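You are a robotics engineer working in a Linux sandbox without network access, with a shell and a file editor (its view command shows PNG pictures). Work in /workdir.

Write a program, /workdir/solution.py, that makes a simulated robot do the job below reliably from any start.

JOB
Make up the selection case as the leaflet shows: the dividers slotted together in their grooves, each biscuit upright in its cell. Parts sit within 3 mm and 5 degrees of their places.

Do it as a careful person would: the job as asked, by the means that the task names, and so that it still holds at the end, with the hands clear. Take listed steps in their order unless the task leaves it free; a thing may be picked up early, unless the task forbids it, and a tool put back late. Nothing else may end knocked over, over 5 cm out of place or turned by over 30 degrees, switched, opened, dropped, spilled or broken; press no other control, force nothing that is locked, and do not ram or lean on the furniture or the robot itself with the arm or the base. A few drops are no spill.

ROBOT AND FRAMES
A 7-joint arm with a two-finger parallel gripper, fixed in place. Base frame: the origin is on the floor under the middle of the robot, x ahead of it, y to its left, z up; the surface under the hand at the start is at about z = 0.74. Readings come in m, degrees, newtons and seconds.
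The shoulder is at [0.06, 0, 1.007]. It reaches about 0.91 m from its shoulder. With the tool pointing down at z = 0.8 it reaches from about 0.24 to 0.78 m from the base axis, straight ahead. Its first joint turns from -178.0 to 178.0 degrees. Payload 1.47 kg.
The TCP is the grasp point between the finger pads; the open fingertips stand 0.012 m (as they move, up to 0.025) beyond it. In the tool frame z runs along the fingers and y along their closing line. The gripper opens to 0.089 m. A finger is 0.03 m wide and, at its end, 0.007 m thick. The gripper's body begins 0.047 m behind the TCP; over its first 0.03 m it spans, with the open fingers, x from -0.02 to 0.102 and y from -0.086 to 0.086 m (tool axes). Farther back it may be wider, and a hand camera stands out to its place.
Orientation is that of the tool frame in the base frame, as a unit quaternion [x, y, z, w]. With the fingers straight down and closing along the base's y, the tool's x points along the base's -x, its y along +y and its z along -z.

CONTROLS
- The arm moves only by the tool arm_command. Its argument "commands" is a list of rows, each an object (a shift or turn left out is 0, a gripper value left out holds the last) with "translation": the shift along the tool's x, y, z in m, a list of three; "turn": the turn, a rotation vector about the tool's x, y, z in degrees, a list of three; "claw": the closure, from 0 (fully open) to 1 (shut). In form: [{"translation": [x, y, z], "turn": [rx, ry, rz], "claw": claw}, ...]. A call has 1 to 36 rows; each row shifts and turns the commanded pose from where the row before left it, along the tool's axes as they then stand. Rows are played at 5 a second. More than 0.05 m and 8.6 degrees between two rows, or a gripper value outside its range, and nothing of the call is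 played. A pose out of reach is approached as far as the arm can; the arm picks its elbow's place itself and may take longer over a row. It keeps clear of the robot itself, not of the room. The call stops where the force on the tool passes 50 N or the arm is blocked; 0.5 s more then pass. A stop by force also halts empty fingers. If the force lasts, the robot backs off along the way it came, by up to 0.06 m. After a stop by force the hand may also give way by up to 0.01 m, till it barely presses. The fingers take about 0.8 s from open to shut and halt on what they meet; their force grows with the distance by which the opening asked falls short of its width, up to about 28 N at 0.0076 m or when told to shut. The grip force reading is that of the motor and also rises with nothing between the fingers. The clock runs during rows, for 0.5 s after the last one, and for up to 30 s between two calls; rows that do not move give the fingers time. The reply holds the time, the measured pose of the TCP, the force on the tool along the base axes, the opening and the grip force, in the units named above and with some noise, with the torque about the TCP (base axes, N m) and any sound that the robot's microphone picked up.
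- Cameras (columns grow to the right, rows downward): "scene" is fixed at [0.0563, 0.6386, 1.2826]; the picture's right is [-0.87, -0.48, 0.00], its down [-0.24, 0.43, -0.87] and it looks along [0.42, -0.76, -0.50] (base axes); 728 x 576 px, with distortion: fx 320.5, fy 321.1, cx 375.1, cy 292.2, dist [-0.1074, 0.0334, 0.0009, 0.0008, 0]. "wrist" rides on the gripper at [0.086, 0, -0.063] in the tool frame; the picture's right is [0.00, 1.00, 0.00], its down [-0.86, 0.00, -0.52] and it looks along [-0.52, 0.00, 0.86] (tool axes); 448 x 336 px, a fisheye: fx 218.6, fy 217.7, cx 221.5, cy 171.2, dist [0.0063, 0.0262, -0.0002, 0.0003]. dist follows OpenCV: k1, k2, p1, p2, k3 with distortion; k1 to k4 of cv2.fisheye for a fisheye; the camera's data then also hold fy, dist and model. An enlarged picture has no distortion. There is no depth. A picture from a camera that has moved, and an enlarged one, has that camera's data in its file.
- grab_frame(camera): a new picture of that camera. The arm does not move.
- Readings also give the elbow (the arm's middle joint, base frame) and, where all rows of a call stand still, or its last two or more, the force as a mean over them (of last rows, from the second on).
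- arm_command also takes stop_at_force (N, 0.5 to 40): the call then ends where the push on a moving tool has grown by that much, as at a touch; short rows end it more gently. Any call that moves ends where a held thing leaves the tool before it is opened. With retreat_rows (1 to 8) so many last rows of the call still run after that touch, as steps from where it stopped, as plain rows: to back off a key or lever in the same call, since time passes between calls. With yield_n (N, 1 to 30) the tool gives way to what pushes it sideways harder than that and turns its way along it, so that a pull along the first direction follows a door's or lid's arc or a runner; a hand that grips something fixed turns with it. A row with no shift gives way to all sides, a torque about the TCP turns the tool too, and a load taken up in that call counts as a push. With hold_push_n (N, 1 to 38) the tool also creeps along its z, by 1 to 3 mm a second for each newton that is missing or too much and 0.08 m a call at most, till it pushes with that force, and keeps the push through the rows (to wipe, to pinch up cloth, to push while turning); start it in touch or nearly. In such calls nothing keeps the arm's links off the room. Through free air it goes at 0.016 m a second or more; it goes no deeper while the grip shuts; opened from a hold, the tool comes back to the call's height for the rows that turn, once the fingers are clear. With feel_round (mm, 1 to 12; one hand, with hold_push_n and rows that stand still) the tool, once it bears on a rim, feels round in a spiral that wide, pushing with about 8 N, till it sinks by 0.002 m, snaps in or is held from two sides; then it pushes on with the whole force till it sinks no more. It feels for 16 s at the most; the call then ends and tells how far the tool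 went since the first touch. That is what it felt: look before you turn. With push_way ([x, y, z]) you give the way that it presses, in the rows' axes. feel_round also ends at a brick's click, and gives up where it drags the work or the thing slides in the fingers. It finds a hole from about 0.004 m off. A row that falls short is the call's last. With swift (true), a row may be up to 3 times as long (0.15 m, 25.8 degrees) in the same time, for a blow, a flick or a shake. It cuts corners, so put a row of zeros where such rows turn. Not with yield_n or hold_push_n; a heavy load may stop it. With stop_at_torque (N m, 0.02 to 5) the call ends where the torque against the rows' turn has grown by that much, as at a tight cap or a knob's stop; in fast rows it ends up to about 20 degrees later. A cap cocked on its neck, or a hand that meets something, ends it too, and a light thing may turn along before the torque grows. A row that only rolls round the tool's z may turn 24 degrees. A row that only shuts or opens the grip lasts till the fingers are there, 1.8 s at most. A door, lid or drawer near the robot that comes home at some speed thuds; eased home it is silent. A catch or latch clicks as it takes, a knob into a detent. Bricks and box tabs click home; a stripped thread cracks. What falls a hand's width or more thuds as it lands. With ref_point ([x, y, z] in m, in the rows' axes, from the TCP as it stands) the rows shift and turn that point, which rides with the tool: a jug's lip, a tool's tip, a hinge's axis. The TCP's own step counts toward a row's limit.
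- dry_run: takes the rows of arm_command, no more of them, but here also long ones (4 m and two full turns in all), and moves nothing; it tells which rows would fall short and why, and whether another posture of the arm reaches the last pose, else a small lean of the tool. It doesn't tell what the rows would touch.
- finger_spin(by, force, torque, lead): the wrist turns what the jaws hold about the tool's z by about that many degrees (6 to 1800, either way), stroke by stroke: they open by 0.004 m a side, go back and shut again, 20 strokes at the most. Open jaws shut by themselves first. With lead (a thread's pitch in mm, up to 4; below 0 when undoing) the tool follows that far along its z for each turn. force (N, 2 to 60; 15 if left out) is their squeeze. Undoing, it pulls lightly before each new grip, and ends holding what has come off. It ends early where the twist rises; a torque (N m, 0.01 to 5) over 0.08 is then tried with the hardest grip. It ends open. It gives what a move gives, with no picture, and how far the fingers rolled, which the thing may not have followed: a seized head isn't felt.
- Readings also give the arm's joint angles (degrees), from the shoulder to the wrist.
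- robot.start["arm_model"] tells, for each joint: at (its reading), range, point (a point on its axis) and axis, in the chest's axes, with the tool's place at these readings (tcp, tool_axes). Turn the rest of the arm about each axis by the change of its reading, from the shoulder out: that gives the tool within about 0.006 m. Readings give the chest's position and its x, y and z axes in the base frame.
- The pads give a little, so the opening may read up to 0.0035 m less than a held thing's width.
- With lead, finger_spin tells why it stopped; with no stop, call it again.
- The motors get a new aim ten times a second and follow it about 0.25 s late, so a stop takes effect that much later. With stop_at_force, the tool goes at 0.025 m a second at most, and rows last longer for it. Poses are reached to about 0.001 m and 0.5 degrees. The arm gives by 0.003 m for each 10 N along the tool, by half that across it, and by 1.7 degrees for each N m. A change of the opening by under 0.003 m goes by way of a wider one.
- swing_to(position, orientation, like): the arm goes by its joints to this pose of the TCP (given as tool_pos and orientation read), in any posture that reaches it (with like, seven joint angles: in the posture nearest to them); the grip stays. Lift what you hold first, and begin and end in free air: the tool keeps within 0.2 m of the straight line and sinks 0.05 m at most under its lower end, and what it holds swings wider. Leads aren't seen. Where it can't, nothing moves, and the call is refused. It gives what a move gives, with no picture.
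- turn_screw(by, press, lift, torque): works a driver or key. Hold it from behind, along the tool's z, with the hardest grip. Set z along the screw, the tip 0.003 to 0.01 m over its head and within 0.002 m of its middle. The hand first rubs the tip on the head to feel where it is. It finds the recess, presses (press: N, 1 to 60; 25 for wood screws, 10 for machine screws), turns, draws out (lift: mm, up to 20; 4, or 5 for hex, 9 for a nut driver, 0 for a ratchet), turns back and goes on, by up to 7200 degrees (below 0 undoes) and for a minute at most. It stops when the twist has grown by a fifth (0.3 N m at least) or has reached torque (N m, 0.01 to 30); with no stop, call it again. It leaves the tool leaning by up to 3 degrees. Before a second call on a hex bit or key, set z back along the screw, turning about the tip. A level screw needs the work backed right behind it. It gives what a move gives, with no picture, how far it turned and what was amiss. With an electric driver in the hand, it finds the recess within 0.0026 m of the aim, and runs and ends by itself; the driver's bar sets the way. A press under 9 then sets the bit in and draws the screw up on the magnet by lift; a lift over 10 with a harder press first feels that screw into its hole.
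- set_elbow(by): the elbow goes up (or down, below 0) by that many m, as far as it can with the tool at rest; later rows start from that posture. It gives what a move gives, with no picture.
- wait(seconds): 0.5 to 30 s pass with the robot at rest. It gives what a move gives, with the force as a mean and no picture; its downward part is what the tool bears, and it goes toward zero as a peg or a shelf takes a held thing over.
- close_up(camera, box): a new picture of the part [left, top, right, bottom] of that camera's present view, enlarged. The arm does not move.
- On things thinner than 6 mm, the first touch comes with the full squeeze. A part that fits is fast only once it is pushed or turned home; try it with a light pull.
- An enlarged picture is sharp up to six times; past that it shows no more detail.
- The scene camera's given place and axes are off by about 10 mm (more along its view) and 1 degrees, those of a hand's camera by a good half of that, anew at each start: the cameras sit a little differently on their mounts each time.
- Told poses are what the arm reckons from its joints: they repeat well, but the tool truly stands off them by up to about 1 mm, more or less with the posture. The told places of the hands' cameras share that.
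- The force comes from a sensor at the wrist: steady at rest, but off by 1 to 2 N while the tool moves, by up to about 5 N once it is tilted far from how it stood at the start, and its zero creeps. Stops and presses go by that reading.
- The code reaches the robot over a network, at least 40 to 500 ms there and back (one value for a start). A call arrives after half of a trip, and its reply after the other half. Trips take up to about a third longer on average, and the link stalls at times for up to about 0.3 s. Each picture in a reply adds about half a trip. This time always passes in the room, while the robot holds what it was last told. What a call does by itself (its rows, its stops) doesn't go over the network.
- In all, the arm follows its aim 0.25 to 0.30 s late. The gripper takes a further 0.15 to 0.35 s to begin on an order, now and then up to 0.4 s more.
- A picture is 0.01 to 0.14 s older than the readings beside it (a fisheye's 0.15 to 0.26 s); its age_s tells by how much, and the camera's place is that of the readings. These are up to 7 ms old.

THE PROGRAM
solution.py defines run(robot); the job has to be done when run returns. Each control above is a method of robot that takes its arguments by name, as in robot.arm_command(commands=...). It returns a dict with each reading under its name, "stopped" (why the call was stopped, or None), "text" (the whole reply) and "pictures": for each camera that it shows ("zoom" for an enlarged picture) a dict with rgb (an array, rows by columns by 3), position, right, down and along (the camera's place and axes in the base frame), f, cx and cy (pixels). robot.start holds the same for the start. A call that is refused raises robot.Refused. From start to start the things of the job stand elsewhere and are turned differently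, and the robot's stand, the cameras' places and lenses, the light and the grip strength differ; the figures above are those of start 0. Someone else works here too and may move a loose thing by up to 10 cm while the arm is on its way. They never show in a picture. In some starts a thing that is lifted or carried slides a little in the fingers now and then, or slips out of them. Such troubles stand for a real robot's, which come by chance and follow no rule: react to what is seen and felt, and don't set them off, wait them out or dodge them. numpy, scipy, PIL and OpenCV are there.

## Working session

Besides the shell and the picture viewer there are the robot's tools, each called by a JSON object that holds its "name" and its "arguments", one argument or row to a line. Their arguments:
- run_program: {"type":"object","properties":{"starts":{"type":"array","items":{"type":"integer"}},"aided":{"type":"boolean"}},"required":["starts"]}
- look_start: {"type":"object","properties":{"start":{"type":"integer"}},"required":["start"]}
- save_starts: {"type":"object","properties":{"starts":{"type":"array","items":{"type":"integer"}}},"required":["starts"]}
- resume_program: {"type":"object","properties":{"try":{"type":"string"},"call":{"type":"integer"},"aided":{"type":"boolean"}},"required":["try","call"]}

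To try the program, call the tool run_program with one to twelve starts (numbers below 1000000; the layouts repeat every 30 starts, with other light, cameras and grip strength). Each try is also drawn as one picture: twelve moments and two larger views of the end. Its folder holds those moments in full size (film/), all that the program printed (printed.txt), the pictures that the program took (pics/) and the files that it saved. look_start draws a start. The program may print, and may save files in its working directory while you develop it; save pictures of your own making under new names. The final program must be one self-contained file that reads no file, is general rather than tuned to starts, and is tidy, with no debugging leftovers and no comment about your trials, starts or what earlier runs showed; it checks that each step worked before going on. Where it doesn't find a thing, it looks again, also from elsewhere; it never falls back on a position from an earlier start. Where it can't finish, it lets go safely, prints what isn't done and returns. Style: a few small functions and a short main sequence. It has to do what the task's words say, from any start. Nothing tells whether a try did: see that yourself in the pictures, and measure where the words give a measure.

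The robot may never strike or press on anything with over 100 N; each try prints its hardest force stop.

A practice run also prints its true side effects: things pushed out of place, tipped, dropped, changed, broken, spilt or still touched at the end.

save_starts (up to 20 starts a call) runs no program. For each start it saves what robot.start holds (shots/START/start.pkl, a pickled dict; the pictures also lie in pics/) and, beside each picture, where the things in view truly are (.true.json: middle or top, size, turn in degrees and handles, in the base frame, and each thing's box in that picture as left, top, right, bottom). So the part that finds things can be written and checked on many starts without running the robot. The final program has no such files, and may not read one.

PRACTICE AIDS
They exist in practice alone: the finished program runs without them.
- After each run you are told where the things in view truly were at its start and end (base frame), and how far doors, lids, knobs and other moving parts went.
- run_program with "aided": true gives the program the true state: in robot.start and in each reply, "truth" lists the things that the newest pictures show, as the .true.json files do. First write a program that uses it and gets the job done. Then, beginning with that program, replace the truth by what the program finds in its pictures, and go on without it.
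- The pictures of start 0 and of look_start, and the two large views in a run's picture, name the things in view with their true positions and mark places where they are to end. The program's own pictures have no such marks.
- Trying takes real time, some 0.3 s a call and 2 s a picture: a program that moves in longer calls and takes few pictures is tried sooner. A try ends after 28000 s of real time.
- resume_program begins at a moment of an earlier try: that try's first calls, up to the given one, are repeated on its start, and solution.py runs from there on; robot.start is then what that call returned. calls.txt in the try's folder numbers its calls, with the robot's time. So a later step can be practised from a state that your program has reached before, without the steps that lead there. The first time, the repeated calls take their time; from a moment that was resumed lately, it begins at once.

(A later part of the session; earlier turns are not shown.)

{"name": "run_program", "arguments": {
  "starts": [0,1,2,3,5,6,7,8,9,13,15,17],
  "aided": true
}}

```text
start 0: the program ran to its end; ended at 327 s after 205 calls; force stops 0; side effects: none; picture: runs/010_start0/film.png
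truly, at the start (base frame, m): selection case middle [0.597, 0.047, 0.755], turned -98.0 degrees; cream divider middle [0.568, 0.287, 0.76], turned -66.0 degrees; cream divider middle [0.605, 0.303, 0.76], turned -66.0 degrees; black divider middle [0.641, 0.319, 0.76], turned -66.0 degrees; black divider middle [0.678, 0.335, 0.76], turned -66.0 degrees; iced gem middle [0.652, -0.277, 0.757], turned 69.0 degrees; chocolate cup middle [0.36, 0.091, 0.754], turned -144.0 degrees; pistachio macaron middle [0.786, -0.192, 0.754], turned 39.0 degrees; jam drop middle [0.329, -0.243, 0.754], turned 66.0 degrees; lemon round middle [0.82, -0.29, 0.754], turned -80.0 degrees; jam drop middle [0.529, -0.131, 0.757], turned -56.0 degrees; pistachio macaron middle [0.687, -0.13, 0.757], turned -33.0 degrees; chocolate cup middle [0.402, -0.166, 0.754], turned 4.0 degrees; iced gem middle [0.412, -0.012, 0.754], turned 157.0 degrees; baking tray middle [0.593, -0.202, 0.744], turned -90.0 degrees
truly, at the end (base frame, m): selection case middle [0.597, 0.047, 0.755], turned -98.0 degrees; cream divider middle [0.628, 0.043, 0.758], turned -98.0 degrees; cream divider middle [0.566, 0.051, 0.758], turned -98.0 degrees; black divider middle [0.601, 0.077, 0.758], turned -8.0 degrees; black divider middle [0.593, 0.017, 0.758], turned -8.0 degrees; iced gem middle [0.649, -0.023, 0.759], turned 61.0 degrees; chocolate cup middle [0.66, 0.039, 0.759], turned -153.0 degrees; pistachio macaron middle [0.666, 0.1, 0.759], turned -9.0 degrees; jam drop middle [0.605, 0.107, 0.759], turned 58.0 degrees; lemon round middle [0.596, 0.046, 0.759], turned -88.0 degrees; jam drop middle [0.589, -0.014, 0.759], turned -64.0 degrees; pistachio macaron middle [0.525, -0.005, 0.759],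 turned -41.0 degrees; chocolate cup middle [0.537, 0.055, 0.759], turned 2.0 degrees; iced gem middle [0.545, 0.116, 0.759], turned 149.0 degrees; selection leaflet middle [0.868, 0.122, 0.873], turned -91.0 degrees; baking tray middle [0.593, -0.202, 0.744], turned -90.0 degrees

start 1: the program ran to its end; ended at 359 s after 196 calls; force stops 0; side effects: none; picture: runs/010_start1/film.png
truly, at the start (base frame, m): selection case middle [0.594, 0.262, 0.755], turned -94.0 degrees; cream divider middle [0.533, 0.494, 0.76], turned -97.0 degrees; cream divider middle [0.572, 0.489, 0.76], turned -97.0 degrees; black divider middle [0.612, 0.484, 0.76], turned -97.0 degrees; black divider middle [0.652, 0.48, 0.76], turned -97.0 degrees; iced gem middle [0.428, 0.309, 0.754], turned 7.0 degrees; chocolate cup middle [0.356, 0.217, 0.754], turned -145.0 degrees; pistachio macaron middle [0.508, 0.075, 0.757], turned 169.0 degrees; jam drop middle [0.587, -0.146, 0.754], turned -158.0 degrees; lemon round middle [0.729, -0.124, 0.754], turned 49.0 degrees; jam drop middle [0.374, 0.059, 0.754], turned -135.0 degrees; pistachio macaron middle [0.764, -0.036, 0.754], turned 180.0 degrees; chocolate cup middle [0.434, -0.073, 0.754], turned -74.0 degrees; iced gem middle [0.607, 0.052, 0.757], turned 152.0 degrees; baking tray middle [0.593, -0.002, 0.744], turned -90.0 degrees
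truly, at the end (base frame, m): selection case middle [0.594, 0.262, 0.755], turned -94.0 degrees; cream divider middle [0.625, 0.26, 0.758], turned 86.0 degrees; cream divider middle [0.563, 0.264, 0.758], turned 86.0 degrees; black divider middle [0.596, 0.293, 0.758], turned 176.0 degrees; black divider middle [0.592, 0.231, 0.758], turned 176.0 degrees; iced gem middle [0.651, 0.196, 0.759], turned 4.0 degrees; chocolate cup middle [0.655, 0.258, 0.759], turned -151.0 degrees; pistachio macaron middle [0.66, 0.319, 0.759], turned 165.0 degrees; jam drop middle [0.6, 0.324, 0.759], turned -163.0 degrees; lemon round middle [0.593, 0.262, 0.759], turned 45.0 degrees; jam drop middle [0.592, 0.201, 0.759], turned -139.0 degrees; pistachio macaron middle [0.528, 0.204, 0.759], turned 175.0 degrees; chocolate cup middle [0.532, 0.265, 0.759], turned -80.0 degrees; iced gem middle [0.536, 0.327, 0.759], turned 147.0 degrees; selection leaflet middle [0.834, 0.222, 0.873], turned -92.0 degrees; divider rack middle [0.592, 0.487, 0.748], turned -97.0 degrees

start 2: the program ran to its end; ended at 343 s after 193 calls; force stops 1, the hardest at 62 N; side effects: none; picture: runs/010_start2/film.png
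truly, at the start (base frame, m): selection case middle [0.611, 0.048, 0.755], turned -77.0 degrees; cream divider middle [0.566, 0.282, 0.76], turned -85.0 degrees; cream divider middle [0.605, 0.286, 0.76], turned -85.0 degrees; black divider middle [0.645, 0.289, 0.76], turned -85.0 degrees; black divider middle [0.685, 0.293, 0.76], turned -85.0 degrees; iced gem middle [0.369, -0.186, 0.754], turned -41.0 degrees; chocolate cup middle [0.398, -0.309, 0.754], turned -53.0 degrees; pistachio macaron middle [0.536, -0.273, 0.757], turned 110.0 degrees; jam drop middle [0.416, -0.095, 0.754], turned 74.0 degrees; lemon round middle [0.63, -0.284, 0.757], turned -7.0 degrees; jam drop middle [0.856, -0.208, 0.754], turned 109.0 degrees; pistachio macaron middle [0.428, 0.125, 0.754], turned -31.0 degrees; chocolate cup middle [0.443, 0.034, 0.754], turned 13.0 degrees; iced gem middle [0.596, -0.198, 0.757], turned 102.0 degrees; divider rack middle [0.625, 0.288, 0.748], turned -85.0 degrees; fuse cap middle [0.528, 0.461, 0.751], turned 90.0 degrees
truly, at the end (base frame, m): selection case middle [0.611, 0.048, 0.755], turned -77.0 degrees; cream divider middle [0.641, 0.055, 0.758], turned -77.0 degrees; cream divider middle [0.58, 0.041, 0.758], turned -77.0 degrees; black divider middle [0.604, 0.078, 0.758], turned 13.0 degrees; black divider middle [0.618, 0.018, 0.758], turned 13.0 degrees; iced gem middle [0.686, 0.002, 0.759], turned -27.0 degrees; chocolate cup middle [0.672, 0.064, 0.759], turned -41.0 degrees; pistachio macaron middle [0.657, 0.123, 0.759], turned 123.0 degrees; jam drop middle [0.597, 0.109, 0.759], turned 89.0 degrees; lemon round middle [0.611, 0.048, 0.759], turned 5.0 degrees; jam drop middle [0.856, -0.208, 0.754], turned 109.0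 degrees; pistachio macaron middle [0.564, -0.027, 0.759], turned -20.0 degrees; chocolate cup middle [0.552, 0.034, 0.759], turned 25.0 degrees; iced gem middle [0.536, 0.095, 0.759], turned 115.0 degrees; selection leaflet middle [0.854, 0.043, 0.874], turned -75.0 degrees; divider rack middle [0.625, 0.288, 0.748], turned -86.0 degrees

start 3: the program ran to its end; ended at 333 s after 197 calls; force stops 0; side effects: none; picture: runs/010_start3/film.png
truly, at the start (base frame, m): selection case middle [0.52, 0.055, 0.755], turned -79.0 degrees; cream divider middle [0.585, 0.308, 0.76], turned -103.0 degrees; cream divider middle [0.624, 0.299, 0.76], turned -103.0 degrees; black divider middle [0.663, 0.29, 0.76], turned -103.0 degrees; black divider middle [0.702, 0.281, 0.76], turned -103.0 degrees; iced gem middle [0.594, -0.185, 0.757], turned 3.0 degrees; chocolate cup middle [0.52, -0.132, 0.757], turned 127.0 degrees; pistachio macaron middle [0.671, -0.114, 0.757], turned -133.0 degrees; jam drop middle [0.804, -0.248, 0.754], turned -8.0 degrees; lemon round middle [0.546, -0.256, 0.757], turned -115.0 degrees; jam drop middle [0.689, -0.026, 0.754], turned -131.0 degrees; pistachio macaron middle [0.575, -0.338, 0.754], turned 118.0 degrees; chocolate cup middle [0.365, -0.284, 0.754], turned 36.0 degrees; iced gem middle [0.397, -0.108, 0.754], turned 75.0 degrees
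truly, at the end (base frame, m): selection case middle [0.519, 0.055, 0.755], turned -79.0 degrees; cream divider middle [0.55, 0.06, 0.758], turned -79.0 degrees; cream divider middle [0.488, 0.049, 0.758], turned -79.0 degrees; black divider middle [0.513, 0.085, 0.758], turned 11.0 degrees; black divider middle [0.525, 0.024, 0.758], turned 11.0 degrees; iced gem middle [0.593, 0.006, 0.759], turned 14.0 degrees; chocolate cup middle [0.579, 0.066, 0.759], turned 136.0 degrees; pistachio macaron middle [0.568, 0.128, 0.759], turned -121.0 degrees; jam drop middle [0.508, 0.116, 0.759], turned -67.0 degrees; lemon round middle [0.52, 0.055, 0.759], turned -105.0 degrees; jam drop middle [0.531, -0.007, 0.759], turned -119.0 degrees; pistachio macaron middle [0.47, -0.019, 0.759], turned 131.0 degrees; chocolate cup middle [0.458, 0.043, 0.759], turned 46.0 degrees; iced gem middle [0.446, 0.104, 0.759], turned 88.0 degrees; baking tray middle [0.593, -0.202, 0.744], turned -90.0 degrees; divider rack middle [0.644, 0.294, 0.748], turned -103.0 degrees

start 5: the program ran to its end; ended at 339 s after 210 calls; force stops 0; side effects: none; picture: runs/010_start5/film.png
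truly, at the start (base frame, m): selection case middle [0.596, 0.208, 0.755], turned -90.0 degrees; cream divider middle [0.468, 0.462, 0.76], turned -97.0 degrees; cream divider middle [0.508, 0.457, 0.76], turned -97.0 degrees; black divider middle [0.548, 0.453, 0.76], turned -97.0 degrees; black divider middle [0.588, 0.448, 0.76], turned -97.0 degrees; iced gem middle [0.439, 0.187, 0.754], turned 117.0 degrees; chocolate cup middle [0.331, 0.026, 0.754], turned 0.0 degrees; pistachio macaron middle [0.852, -0.17, 0.754], turned -107.0 degrees; jam drop middle [0.563, -0.135, 0.757], turned -44.0 degrees; lemon round middle [0.69, -0.106, 0.757], turned -84.0 degrees; jam drop middle [0.363, 0.123, 0.754], turned 131.0 degrees; pistachio macaron middle [0.669, 0.03, 0.757], turned 11.0 degrees; chocolate cup middle [0.521, -0.009, 0.757], turned 5.0 degrees; iced gem middle [0.419, -0.05, 0.754], turned 12.0 degrees; baking tray middle [0.594, -0.045, 0.744], turned -90.0 degrees
truly, at the end (base frame, m): selection case middle [0.595, 0.207, 0.755], turned -90.0 degrees; cream divider middle [0.626, 0.207, 0.758], turned 90.0 degrees; cream divider middle [0.564, 0.207, 0.758], turned 90.0 degrees; black divider middle [0.595, 0.238, 0.758], turned 0.0 degrees; black divider middle [0.595, 0.176, 0.758], turned 0.0 degrees; iced gem middle [0.657, 0.145, 0.759], turned 119.0 degrees; chocolate cup middle [0.657, 0.208, 0.759], turned -1.0 degrees; pistachio macaron middle [0.658, 0.27, 0.759], turned -107.0 degrees; jam drop middle [0.594, 0.269, 0.759], turned -44.0 degrees; lemon round middle [0.596, 0.207, 0.759], turned -82.0 degrees; jam drop middle [0.596, 0.146, 0.759], turned 131.0 degrees; pistachio macaron middle [0.534, 0.145, 0.759], turned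 11.0 degrees; chocolate cup middle [0.532, 0.208, 0.759], turned 6.0 degrees; iced gem middle [0.534, 0.27, 0.759], turned 11.0 degrees; selection leaflet middle [0.841, 0.189, 0.873], turned -86.0 degrees; baking tray middle [0.594, -0.045, 0.744], turned -90.0 degrees

start 6: the program ran to its end; ended at 405 s after 210 calls; force stops 0; side effects: none; picture: runs/010_start6/film.png
truly, at the start (base frame, m): selection case middle [0.504, 0.156, 0.755], turned -90.0 degrees; cream divider middle [0.552, 0.373, 0.76], turned -71.0 degrees; cream divider middle [0.589, 0.386, 0.76], turned -71.0 degrees; black divider middle [0.627, 0.399, 0.76], turned -71.0 degrees; black divider middle [0.665, 0.412, 0.76], turned -71.0 degrees; iced gem middle [0.86, -0.156, 0.754], turned 12.0 degrees; chocolate cup middle [0.676, 0.221, 0.754], turned 126.0 degrees; pistachio macaron middle [0.672, -0.164, 0.757], turned 44.0 degrees; jam drop middle [0.532, -0.108, 0.757], turned -142.0 degrees; lemon round middle [0.777, -0.128, 0.754], turned 124.0 degrees; jam drop middle [0.406, -0.119, 0.754], turned -163.0 degrees; pistachio macaron middle [0.431, -0.216, 0.754], turned -114.0 degrees; chocolate cup middle [0.614, -0.236, 0.754], turned 159.0 degrees; iced gem middle [0.396, -0.047, 0.754], turned -14.0 degrees; fuse cap middle [0.528, 0.561, 0.751], turned 90.0 degrees; palm grip middle [0.468, 0.621, 0.753], turned 90.0 degrees
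truly, at the end (base frame, m): selection case middle [0.504, 0.156, 0.755], turned -90.0 degrees; cream divider middle [0.535, 0.156, 0.758], turned -90.0 degrees; cream divider middle [0.473, 0.156, 0.758], turned -90.0 degrees; black divider middle [0.504, 0.187, 0.758], turned 0.0 degrees; black divider middle [0.504, 0.125, 0.758], turned -180.0 degrees; iced gem middle [0.567, 0.095, 0.759], turned 11.0 degrees; chocolate cup middle [0.564, 0.156, 0.759], turned 125.0 degrees; pistachio macaron middle [0.566, 0.217, 0.759], turned 44.0 degrees; jam drop middle [0.505, 0.218, 0.759], turned -145.0 degrees; lemon round middle [0.504, 0.156, 0.759], turned 94.0 degrees; jam drop middle [0.504, 0.095, 0.759], turned -164.0 degrees; pistachio macaron middle [0.442, 0.094, 0.759], turned -114.0 degrees; chocolate cup middle [0.442, 0.157, 0.759], turned 159.0 degrees; iced gem middle [0.442, 0.218, 0.759], turned -13.0 degrees; divider rack middle [0.609, 0.393, 0.748], turned -71.0 degrees; baking tray middle [0.593, -0.102, 0.744], turned -90.0 degrees

start 7: the program ran to its end; ended at 299 s after 193 calls; force stops 0; side effects: none; picture: runs/010_start7/film.png
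truly, at the start (base frame, m): selection case middle [0.63, 0.256, 0.755], turned -87.0 degrees; cream divider middle [0.422, 0.475, 0.76], turned -70.0 degrees; cream divider middle [0.459, 0.489, 0.76], turned -70.0 degrees; black divider middle [0.497, 0.503, 0.76], turned -70.0 degrees; black divider middle [0.534, 0.517, 0.76], turned -70.0 degrees; iced gem middle [0.527, 0.069, 0.757], turned 131.0 degrees; chocolate cup middle [0.343, 0.077, 0.754], turned 148.0 degrees; pistachio macaron middle [0.59, 0.002, 0.757], turned -96.0 degrees; jam drop middle [0.561, -0.077, 0.757], turned -150.0 degrees; lemon round middle [0.809, -0.048, 0.754], turned 48.0 degrees; jam drop middle [0.407, -0.048, 0.754], turned -66.0 degrees; pistachio macaron middle [0.38, 0.184, 0.754], turned 172.0 degrees; chocolate cup middle [0.604, 0.062, 0.757], turned 90.0 degrees; iced gem middle [0.657, -0.038, 0.757], turned -98.0 degrees; baking tray middle [0.593, -0.002, 0.744], turned -90.0 degrees; divider rack middle [0.478, 0.496, 0.748], turned -70.0 degrees
truly, at the end (base frame, m): selection case middle [0.628, 0.256, 0.755], turned -87.0 degrees; cream divider middle [0.659, 0.257, 0.758], turned -87.0 degrees; cream divider middle [0.596, 0.254, 0.758], turned -87.0 degrees; black divider middle [0.626, 0.286, 0.758], turned 3.0 degrees; black divider middle [0.534, 0.517, 0.76], turned -70.0 degrees; iced gem middle [0.692, 0.197, 0.759], turned 133.0 degrees; chocolate cup middle [0.689, 0.258, 0.759], turned 151.0 degrees; pistachio macaron middle [0.686, 0.322, 0.759], turned -95.0 degrees; jam drop middle [0.623, 0.318, 0.759], turned -146.0 degrees; lemon round middle [0.628, 0.255, 0.759], turned 1.0 degrees; jam drop middle [0.63, 0.193, 0.759], turned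 -62.0 degrees; pistachio macaron middle [0.571, 0.189, 0.759], turned 174.0 degrees; chocolate cup middle [0.565, 0.252, 0.759], turned 93.0 degrees; iced gem middle [0.563, 0.315, 0.759], turned -98.0 degrees; selection leaflet middle [0.865, 0.233, 0.873], turned -87.0 degrees; baking tray middle [0.593, -0.002, 0.744], turned -90.0 degrees

start 8: the program ran to its end; ended at 454 s after 197 calls; force stops 0; side effects: none; picture: runs/010_start8/film.png
truly, at the start (base frame, m): selection case middle [0.499, 0.166, 0.755], turned -1.0 degrees; cream divider middle [0.572, 0.399, 0.76], turned -87.0 degrees; cream divider middle [0.612, 0.401, 0.76], turned -87.0 degrees; black divider middle [0.652, 0.402, 0.76], turned -87.0 degrees; black divider middle [0.692, 0.404, 0.76], turned -87.0 degrees; iced gem middle [0.361, -0.14, 0.754], turned 45.0 degrees; chocolate cup middle [0.576, -0.174, 0.757], turned -10.0 degrees; pistachio macaron middle [0.668, -0.053, 0.757], turned -175.0 degrees; jam drop middle [0.642, -0.179, 0.757], turned -66.0 degrees; lemon round middle [0.766, -0.235, 0.754], turned -168.0 degrees; jam drop middle [0.676, 0.105, 0.754], turned 20.0 degrees; pistachio macaron middle [0.552, -0.107, 0.757], turned 165.0 degrees; chocolate cup middle [0.44, -0.203, 0.754], turned 61.0 degrees; iced gem middle [0.817, -0.169, 0.754], turned -87.0 degrees; baking tray middle [0.593, -0.102, 0.744], turned -90.0 degrees
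truly, at the end (base frame, m): selection case middle [0.499, 0.166, 0.755], turned -1.0 degrees; cream divider middle [0.499, 0.197, 0.758], turned -1.0 degrees; cream divider middle [0.498, 0.135, 0.758], turned -1.0 degrees; black divider middle [0.468, 0.167, 0.758], turned 89.0 degrees; black divider middle [0.53, 0.165, 0.758], turned -91.0 degrees; iced gem middle [0.563, 0.227, 0.759], turned -137.0 degrees; chocolate cup middle [0.5, 0.226, 0.759], turned 168.0 degrees; pistachio macaron middle [0.438, 0.229, 0.759], turned 5.0 degrees; jam drop middle [0.437, 0.167, 0.759], turned 113.0 degrees; lemon round middle [0.499, 0.167, 0.759], turned -10.0 degrees; jam drop middle [0.562, 0.165, 0.759], turned -162.0 degrees; pistachio macaron middle [0.56, 0.102, 0.759], turned -15.0 degrees; chocolate cup middle [0.498, 0.103, 0.759], turned -124.0 degrees; iced gem middle [0.437, 0.106, 0.759], turned 40.0 degrees; divider rack middle [0.632, 0.401, 0.748], turned -87.0 degrees; baking tray middle [0.593, -0.102, 0.744], turned -90.0 degrees

start 9: the program ran to its end; ended at 304 s after 203 calls; force stops 0; side effects: none; picture: runs/010_start9/film.png
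truly, at the start (base frame, m): selection case middle [0.596, 0.163, 0.755], turned -96.0 degrees; cream divider middle [0.497, 0.385, 0.76], turned -80.0 degrees; cream divider middle [0.537, 0.391, 0.76], turned -80.0 degrees; black divider middle [0.576, 0.398, 0.76], turned -80.0 degrees; black divider middle [0.616, 0.405, 0.76], turned -80.0 degrees; iced gem middle [0.592, -0.176, 0.757], turned 99.0 degrees; chocolate cup middle [0.314, -0.107, 0.754], turned 136.0 degrees; pistachio macaron middle [0.533, -0.183, 0.757], turned 80.0 degrees; jam drop middle [0.762, -0.122, 0.754], turned 81.0 degrees; lemon round middle [0.87, -0.127, 0.754], turned -36.0 degrees; jam drop middle [0.408, 0.099, 0.754], turned -31.0 degrees; pistachio macaron middle [0.566, -0.08, 0.757], turned 44.0 degrees; chocolate cup middle [0.382, -0.001, 0.754], turned 41.0 degrees; iced gem middle [0.666, -0.032, 0.757], turned 26.0 degrees; baking tray middle [0.593, -0.102, 0.744], turned -90.0 degrees
truly, at the end (base frame, m): selection case middle [0.595, 0.163, 0.755], turned -96.0 degrees; cream divider middle [0.626, 0.159, 0.758], turned -96.0 degrees; cream divider middle [0.564, 0.166, 0.758], turned -96.0 degrees; black divider middle [0.598, 0.194, 0.758], turned -6.0 degrees; black divider middle [0.592, 0.132, 0.758], turned -6.0 degrees; iced gem middle [0.649, 0.094, 0.759], turned 93.0 degrees; chocolate cup middle [0.658, 0.157, 0.759], turned 131.0 degrees; pistachio macaron middle [0.535, -0.183, 0.757], turned 76.0 degrees; jam drop middle [0.601, 0.225, 0.759], turned 73.0 degrees; lemon round middle [0.595, 0.162, 0.759], turned -42.0 degrees; jam drop middle [0.588, 0.103, 0.759], turned -39.0 degrees; pistachio macaron middle [0.527, 0.109, 0.759],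 turned 38.0 degrees; chocolate cup middle [0.534, 0.17, 0.759], turned 34.0 degrees; iced gem middle [0.539, 0.232, 0.759], turned 21.0 degrees; selection leaflet middle [0.855, 0.179, 0.873], turned -84.0 degrees; divider rack middle [0.555, 0.394, 0.748], turned -80.0 degrees

start 13: the program ran to its end; ended at 404 s after 209 calls; force stops 0; side effects: none; picture: runs/010_start13/film.png
truly, at the start (base frame, m): selection case middle [0.646, 0.143, 0.755], turned -90.0 degrees; cream divider middle [0.563, 0.431, 0.76], turned -103.0 degrees; cream divider middle [0.602, 0.422, 0.76], turned -103.0 degrees; black divider middle [0.641, 0.412, 0.76], turned -103.0 degrees; black divider middle [0.68, 0.403, 0.76], turned -103.0 degrees; iced gem middle [0.879, -0.173, 0.754], turned -43.0 degrees; chocolate cup middle [0.468, 0.0, 0.754], turned -160.0 degrees; pistachio macaron middle [0.664, -0.234, 0.754], turned 3.0 degrees; jam drop middle [0.574, -0.241, 0.754], turned -6.0 degrees; lemon round middle [0.738, -0.085, 0.757], turned -63.0 degrees; jam drop middle [0.549, -0.04, 0.757], turned 20.0 degrees; pistachio macaron middle [0.721, -0.164, 0.757], turned -124.0 degrees; chocolate cup middle [0.449, -0.07, 0.754], turned 153.0 degrees; iced gem middle [0.654, -0.029, 0.757], turned 140.0 degrees; baking tray middle [0.643, -0.102, 0.744], turned -90.0 degrees
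truly, at the end (base frame, m): selection case middle [0.646, 0.143, 0.755], turned -90.0 degrees; cream divider middle [0.677, 0.143, 0.758], turned 90.0 degrees; cream divider middle [0.614, 0.143, 0.758], turned 90.0 degrees; black divider middle [0.646, 0.174, 0.758], turned 0.0 degrees; black divider middle [0.645, 0.112, 0.758], turned 180.0 degrees; iced gem middle [0.708, 0.081, 0.759], turned -43.0 degrees; chocolate cup middle [0.708, 0.143, 0.759], turned -160.0 degrees; pistachio macaron middle [0.708, 0.204, 0.759], turned 3.0 degrees; jam drop middle [0.646, 0.204, 0.759], turned -8.0 degrees; lemon round middle [0.646, 0.144, 0.759], turned -63.0 degrees; jam drop middle [0.645, 0.082, 0.759], turned 19.0 degrees; pistachio macaron middle [0.583, 0.083, 0.759], turned -124.0 degrees; chocolate cup middle [0.585, 0.143, 0.759], turned 153.0 degrees; iced gem middle [0.584, 0.204, 0.759], turned 141.0 degrees; selection leaflet middle [0.88, 0.198, 0.873], turned -88.0 degrees; baking tray middle [0.643, -0.102, 0.744], turned -90.0 degrees

start 15: the program ran to its end; ended at 312 s after 198 calls; force stops 0; side effects: none; picture: runs/010_start15/film.png
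truly, at the start (base frame, m): selection case middle [0.582, 0.217, 0.755], turned -88.0 degrees; cream divider middle [0.507, 0.479, 0.76], turned -100.0 degrees; cream divider middle [0.546, 0.472, 0.76], turned -100.0 degrees; black divider middle [0.586, 0.465, 0.76], turned -100.0 degrees; black divider middle [0.625, 0.459, 0.76], turned -100.0 degrees; iced gem middle [0.672, 0.037, 0.757], turned 166.0 degrees; chocolate cup middle [0.575, -0.199, 0.754], turned -26.0 degrees; pistachio macaron middle [0.604, -0.047, 0.757], turned -154.0 degrees; jam drop middle [0.367, 0.069, 0.754], turned -100.0 degrees; lemon round middle [0.668, -0.139, 0.757], turned 15.0 degrees; jam drop middle [0.439, -0.029, 0.754], turned -148.0 degrees; pistachio macaron middle [0.671, -0.053, 0.757], turned -173.0 degrees; chocolate cup middle [0.785, -0.083, 0.754], turned 176.0 degrees; iced gem middle [0.416, 0.166, 0.754], turned -52.0 degrees; baking tray middle [0.593, -0.052, 0.744], turned -90.0 degrees; selection leaflet middle [0.833, 0.2, 0.873], turned -89.0 degrees
truly, at the end (base frame, m): selection case middle [0.583, 0.217, 0.755], turned -88.0 degrees; cream divider middle [0.614, 0.219, 0.758], turned 92.0 degrees; cream divider middle [0.552, 0.216, 0.758], turned 92.0 degrees; black divider middle [0.582, 0.248, 0.758], turned -178.0 degrees; black divider middle [0.584, 0.187, 0.758], turned -178.0 degrees; iced gem middle [0.647, 0.158, 0.759], turned 169.0 degrees; chocolate cup middle [0.645, 0.219, 0.759], turned -24.0 degrees; pistachio macaron middle [0.643, 0.282, 0.759], turned -151.0 degrees; jam drop middle [0.582, 0.278, 0.759], turned -98.0 degrees; lemon round middle [0.582, 0.217, 0.759], turned 15.0 degrees; jam drop middle [0.586,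 0.155, 0.759], turned -146.0 degrees; pistachio macaron middle [0.524, 0.153, 0.759], turned -169.0 degrees; chocolate cup middle [0.522, 0.216, 0.759], turned 148.0 degrees; iced gem middle [0.52, 0.277, 0.759], turned -52.0 degrees; selection leaflet middle [0.833, 0.2, 0.873], turned -89.0 degrees; divider rack middle [0.566, 0.469, 0.748], turned -100.0 degrees

start 17: the program ran to its end; ended at 368 s after 197 calls; force stops 0; side effects: none; picture: runs/010_start17/film.png
truly, at the start (base frame, m): selection case middle [0.65, 0.115, 0.755], turned 4.0 degrees; cream divider middle [0.562, 0.327, 0.76], turned -68.0 degrees; cream divider middle [0.599, 0.342, 0.76], turned -68.0 degrees; black divider middle [0.636, 0.357, 0.76], turned -68.0 degrees; black divider middle [0.673, 0.372, 0.76], turned -68.0 degrees; iced gem middle [0.425, -0.233, 0.754], turned -102.0 degrees; chocolate cup middle [0.812, -0.148, 0.754], turned -141.0 degrees; pistachio macaron middle [0.469, 0.042, 0.754], turned 67.0 degrees; jam drop middle [0.499, -0.24, 0.757], turned 167.0 degrees; lemon round middle [0.638, -0.29, 0.754], turned -175.0 degrees; jam drop middle [0.656, -0.064, 0.757], turned 65.0 degrees; pistachio macaron middle [0.608, -0.221, 0.757], turned -1.0 degrees; chocolate cup middle [0.521, -0.101, 0.757], turned -130.0 degrees; iced gem middle [0.738, -0.194, 0.754], turned 107.0 degrees; baking tray middle [0.593, -0.152, 0.744], turned -90.0 degrees
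truly, at the end (base frame, m): selection case middle [0.65, 0.116, 0.755], turned 4.0 degrees; cream divider middle [0.647, 0.147, 0.758], turned 4.0 degrees; cream divider middle [0.652, 0.085, 0.758], turned 4.0 degrees; black divider middle [0.619, 0.114, 0.758], turned 94.0 degrees; black divider middle [0.681, 0.118, 0.758], turned -86.0 degrees; iced gem middle [0.547, 0.182, 0.783], turned 83.0 degrees; chocolate cup middle [0.645, 0.18, 0.759], turned 2.0 degrees; pistachio macaron middle [0.584, 0.174, 0.759], turned -109.0 degrees; jam drop middle [0.588, 0.113, 0.759], turned -8.0 degrees; lemon round middle [0.649, 0.118, 0.759], turned 10.0 degrees; jam drop middle [0.712, 0.122, 0.759], turned -112.0 degrees; pistachio macaron middle [0.716, 0.06, 0.759], turned -176.0 degrees; chocolate cup middle [0.654, 0.056, 0.759], turned 57.0 degrees; iced gem middle [0.592, 0.051, 0.759], turned -72.0 degrees; selection leaflet middle [0.873, 0.143, 0.873], turned -90.0 degrees; divider rack middle [0.617, 0.349, 0.748], turned -68.0 degrees
```

```bash
cd /workdir; for R in $(ls -d runs/*/ | tail -12); do echo $R; grep -B1 -E "STOP" $R/trace.txt | tr -s ' ' | sed 's/the held thing.*one//' | cut -c1-150;  grep -E "LOST|MOVED|SOUND" $R/trace.txt | cut -c1-200; grep carried $R/trace.txt | tr -d '[]' | awk '{printf "%s/%s/%s ", $2,$4,$6}'; echo; done
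```

```text
runs/010_start0/
-0.4/18./0 -0.5/17.5/0 -0.5/18.1/0 -0.7/18.4/0 1.5/26.1/0 0.9/26.5/0 0.6/25.8/0 -1.2/25.8/1 0.2/25.1/1 0.6/25.3/0 -0.5/25.9/0 1./25.1/0 0.4/25.8/1 
runs/010_start1/
0.5/17.9/0 -0.1/18.1/0 -0.6/22.8/0 -1.9/22.9/0 0.3/25.1/1 0.6/25.7/1 0.6/25.2/0 -0.6/25.9/0 0.5/26.1/0 0.2/26.1/0 0.2/25.7/0 -0.3/25.6/0 0.7/25.9/0 
runs/010_start13/
-0.1/17.8/0 -0.3/18./0 -0.8/18.3/0 -1.5/22.7/1 -1./25.8/0 -0.2/25.8/0 -0.5/25.9/0 -0./25.9/0 0.6/25.9/0 1.1/25.5/0 -1.4/25.4/1 -0.2/25.7/0 -0.6/26.1/0 
runs/010_start15/
-1.6/18.1/0 -0.4/17.5/0 0.3/18.3/0 -0.3/21.5/0 -0.2/25./1 -0.4/25.9/0 -0.1/26.3/0 0.7/25.5/0 -0.5/26.6/0 -0.3/25.8/0 0.8/26.4/0 -1.1/25.9/0 -0.4/26./1 
runs/010_start17/
iced gem [ 0.425 -0.233 0.7792 -90. 0. 0. ] 0.291 (0.0387, 17.0) 324.5
STOP 331.9 stopped in row 34:  [ 0.5802 0.1787 0.8288 93.727 0.1724 0.3186] 0.032 0.0
LOST [([0.547, 0.182, 0.783], 83.0, 0, [0.77, 0.797]), ([0.738, -0.194, 0.754], 107.0, 0, [0.74, 0.767])]
1.4/18./0 1.2/18.7/1 1.5/18.1/0 0.1/22.1/1 2.4/25.5/0 1.8/25.2/0 1.6/26.2/0 1.3/26.6/0 1.5/25./0 0.1/26.4/0 1.8/24.6/0 0.9/27.1/0 
runs/010_start2/
 down [0.7 0.7] [-0.753 0.0891 1.3 ] [0.2, 0.1, 0.2]
STOP 188.7 stopped in row 3: the force on the tool passed its limit at 62 N (the readings are from after the stop); the commanded pose is now the meas
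LOST [([0.597, 0.109, 0.759], 89.0, 0, [0.746, 0.773]), ([0.856, -0.208, 0.754], 109.0, 0, [0.74, 0.767])]
0.4/18.1/0 0./17.4/0 0./18.6/0 -0.2/17.4/0 0.1/26.7/1 -0.3/25.8/1 -1.4/25.1/0 0.4/25.5/1 -0.4/26.4/1 -0.2/26.2/1 -0.9/25.8/0 -0.5/25.8/0 
runs/010_start3/
0.2/17.9/0 1.2/21./0 0.5/18./0 -0.2/18.2/0 -0.2/26.3/0 -1.2/26.8/1 -0.2/25.7/1 0.2/25.6/0 0.4/25./0 -0.9/26.4/0 0.6/25.5/0 -0./25.4/1 -0.9/26.2/0 
runs/010_start5/
0.2/17.9/0 -0.2/18./1 0.5/18./0 0.5/18.2/0 0.3/25.9/0 -0.2/25.8/1 0.2/25.7/0 0.2/25.6/0 0./25.7/0 -0.1/25.8/1 0.6/26.3/0 0.4/25.8/1 -0.6/25.1/1 
runs/010_start6/
0.4/18.5/1 -0.1/17.5/0 0.2/17.8/0 -0.9/22.5/2 -0.4/26.2/1 -0.2/25.7/0 -1.3/25.7/0 0.1/25.3/0 -0.3/25.9/0 0.1/25.3/0 -0.1/26.3/0 -0.9/22.2/10 -0.4/25.7/0 
runs/010_start7/
black divider [ 0.534 0.517 0.778 -70. 0. 0. ] 0.023 [0.6] (0.0039, 19.6) 98.7
STOP 101.1 stopped in row 1:  [ 0.5338 0.5171 0.7992 -70.05 -0.2253 0.1219] 0.0 18.0
LOST [([0.627, 0.286, 0.758], 3.0, 0, [0.746, 0.77]), ([0.534, 0.517, 0.76], -70.0, 0, [0.748, 0.772])]
0.3/18.1/0 -0.5/17.2/1 -0.7/18.1/0 0.4/26.4/1 0.2/25.3/1 1.3/26.7/4 1.2/24.5/0 -0.2/26.4/0 -0.6/25.4/0 0.4/25.3/1 -0.7/26.2/1 -0.1/26.6/0 
runs/010_start8/
0.8/18./0 -0.9/17.5/1 0./18.6/0 -0.1/21.9/0 -0.8/25.7/1 -0.3/25.9/0 -1.1/26.6/2 -1./26.1/0 -1.1/28.6/0 -0.1/26./0 -1.1/25.4/0 -0.3/25.4/0 -0.6/25.5/0 
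runs/010_start9/
pistachio macaron [ 0.533 -0.183 0.7832 -90. 0. 0. ] 0.217 (0.0392, 16.8) 231.5
STOP 233.5 stopped in row 8:  [ 0.5324 -0.0839 0.8285 -91.135 -0.3257 0.1589] 0.0365 0.0
LOST [([0.535, -0.183, 0.757], 76.0, 0, [0.744, 0.771]), ([0.566, -0.08, 0.757], 44.0, 0, [0.744, 0.771])]
1.1/19.8/0 -0.2/17.4/0 0.2/18.4/0 1./21.5/0 0.9/26.4/2 0.1/25.8/0 -0.7/26.1/0 -0.2/25.9/1 -0.2/25.7/0 -0.4/26.3/0 -0.3/25.5/0 0./26.2/1 
```

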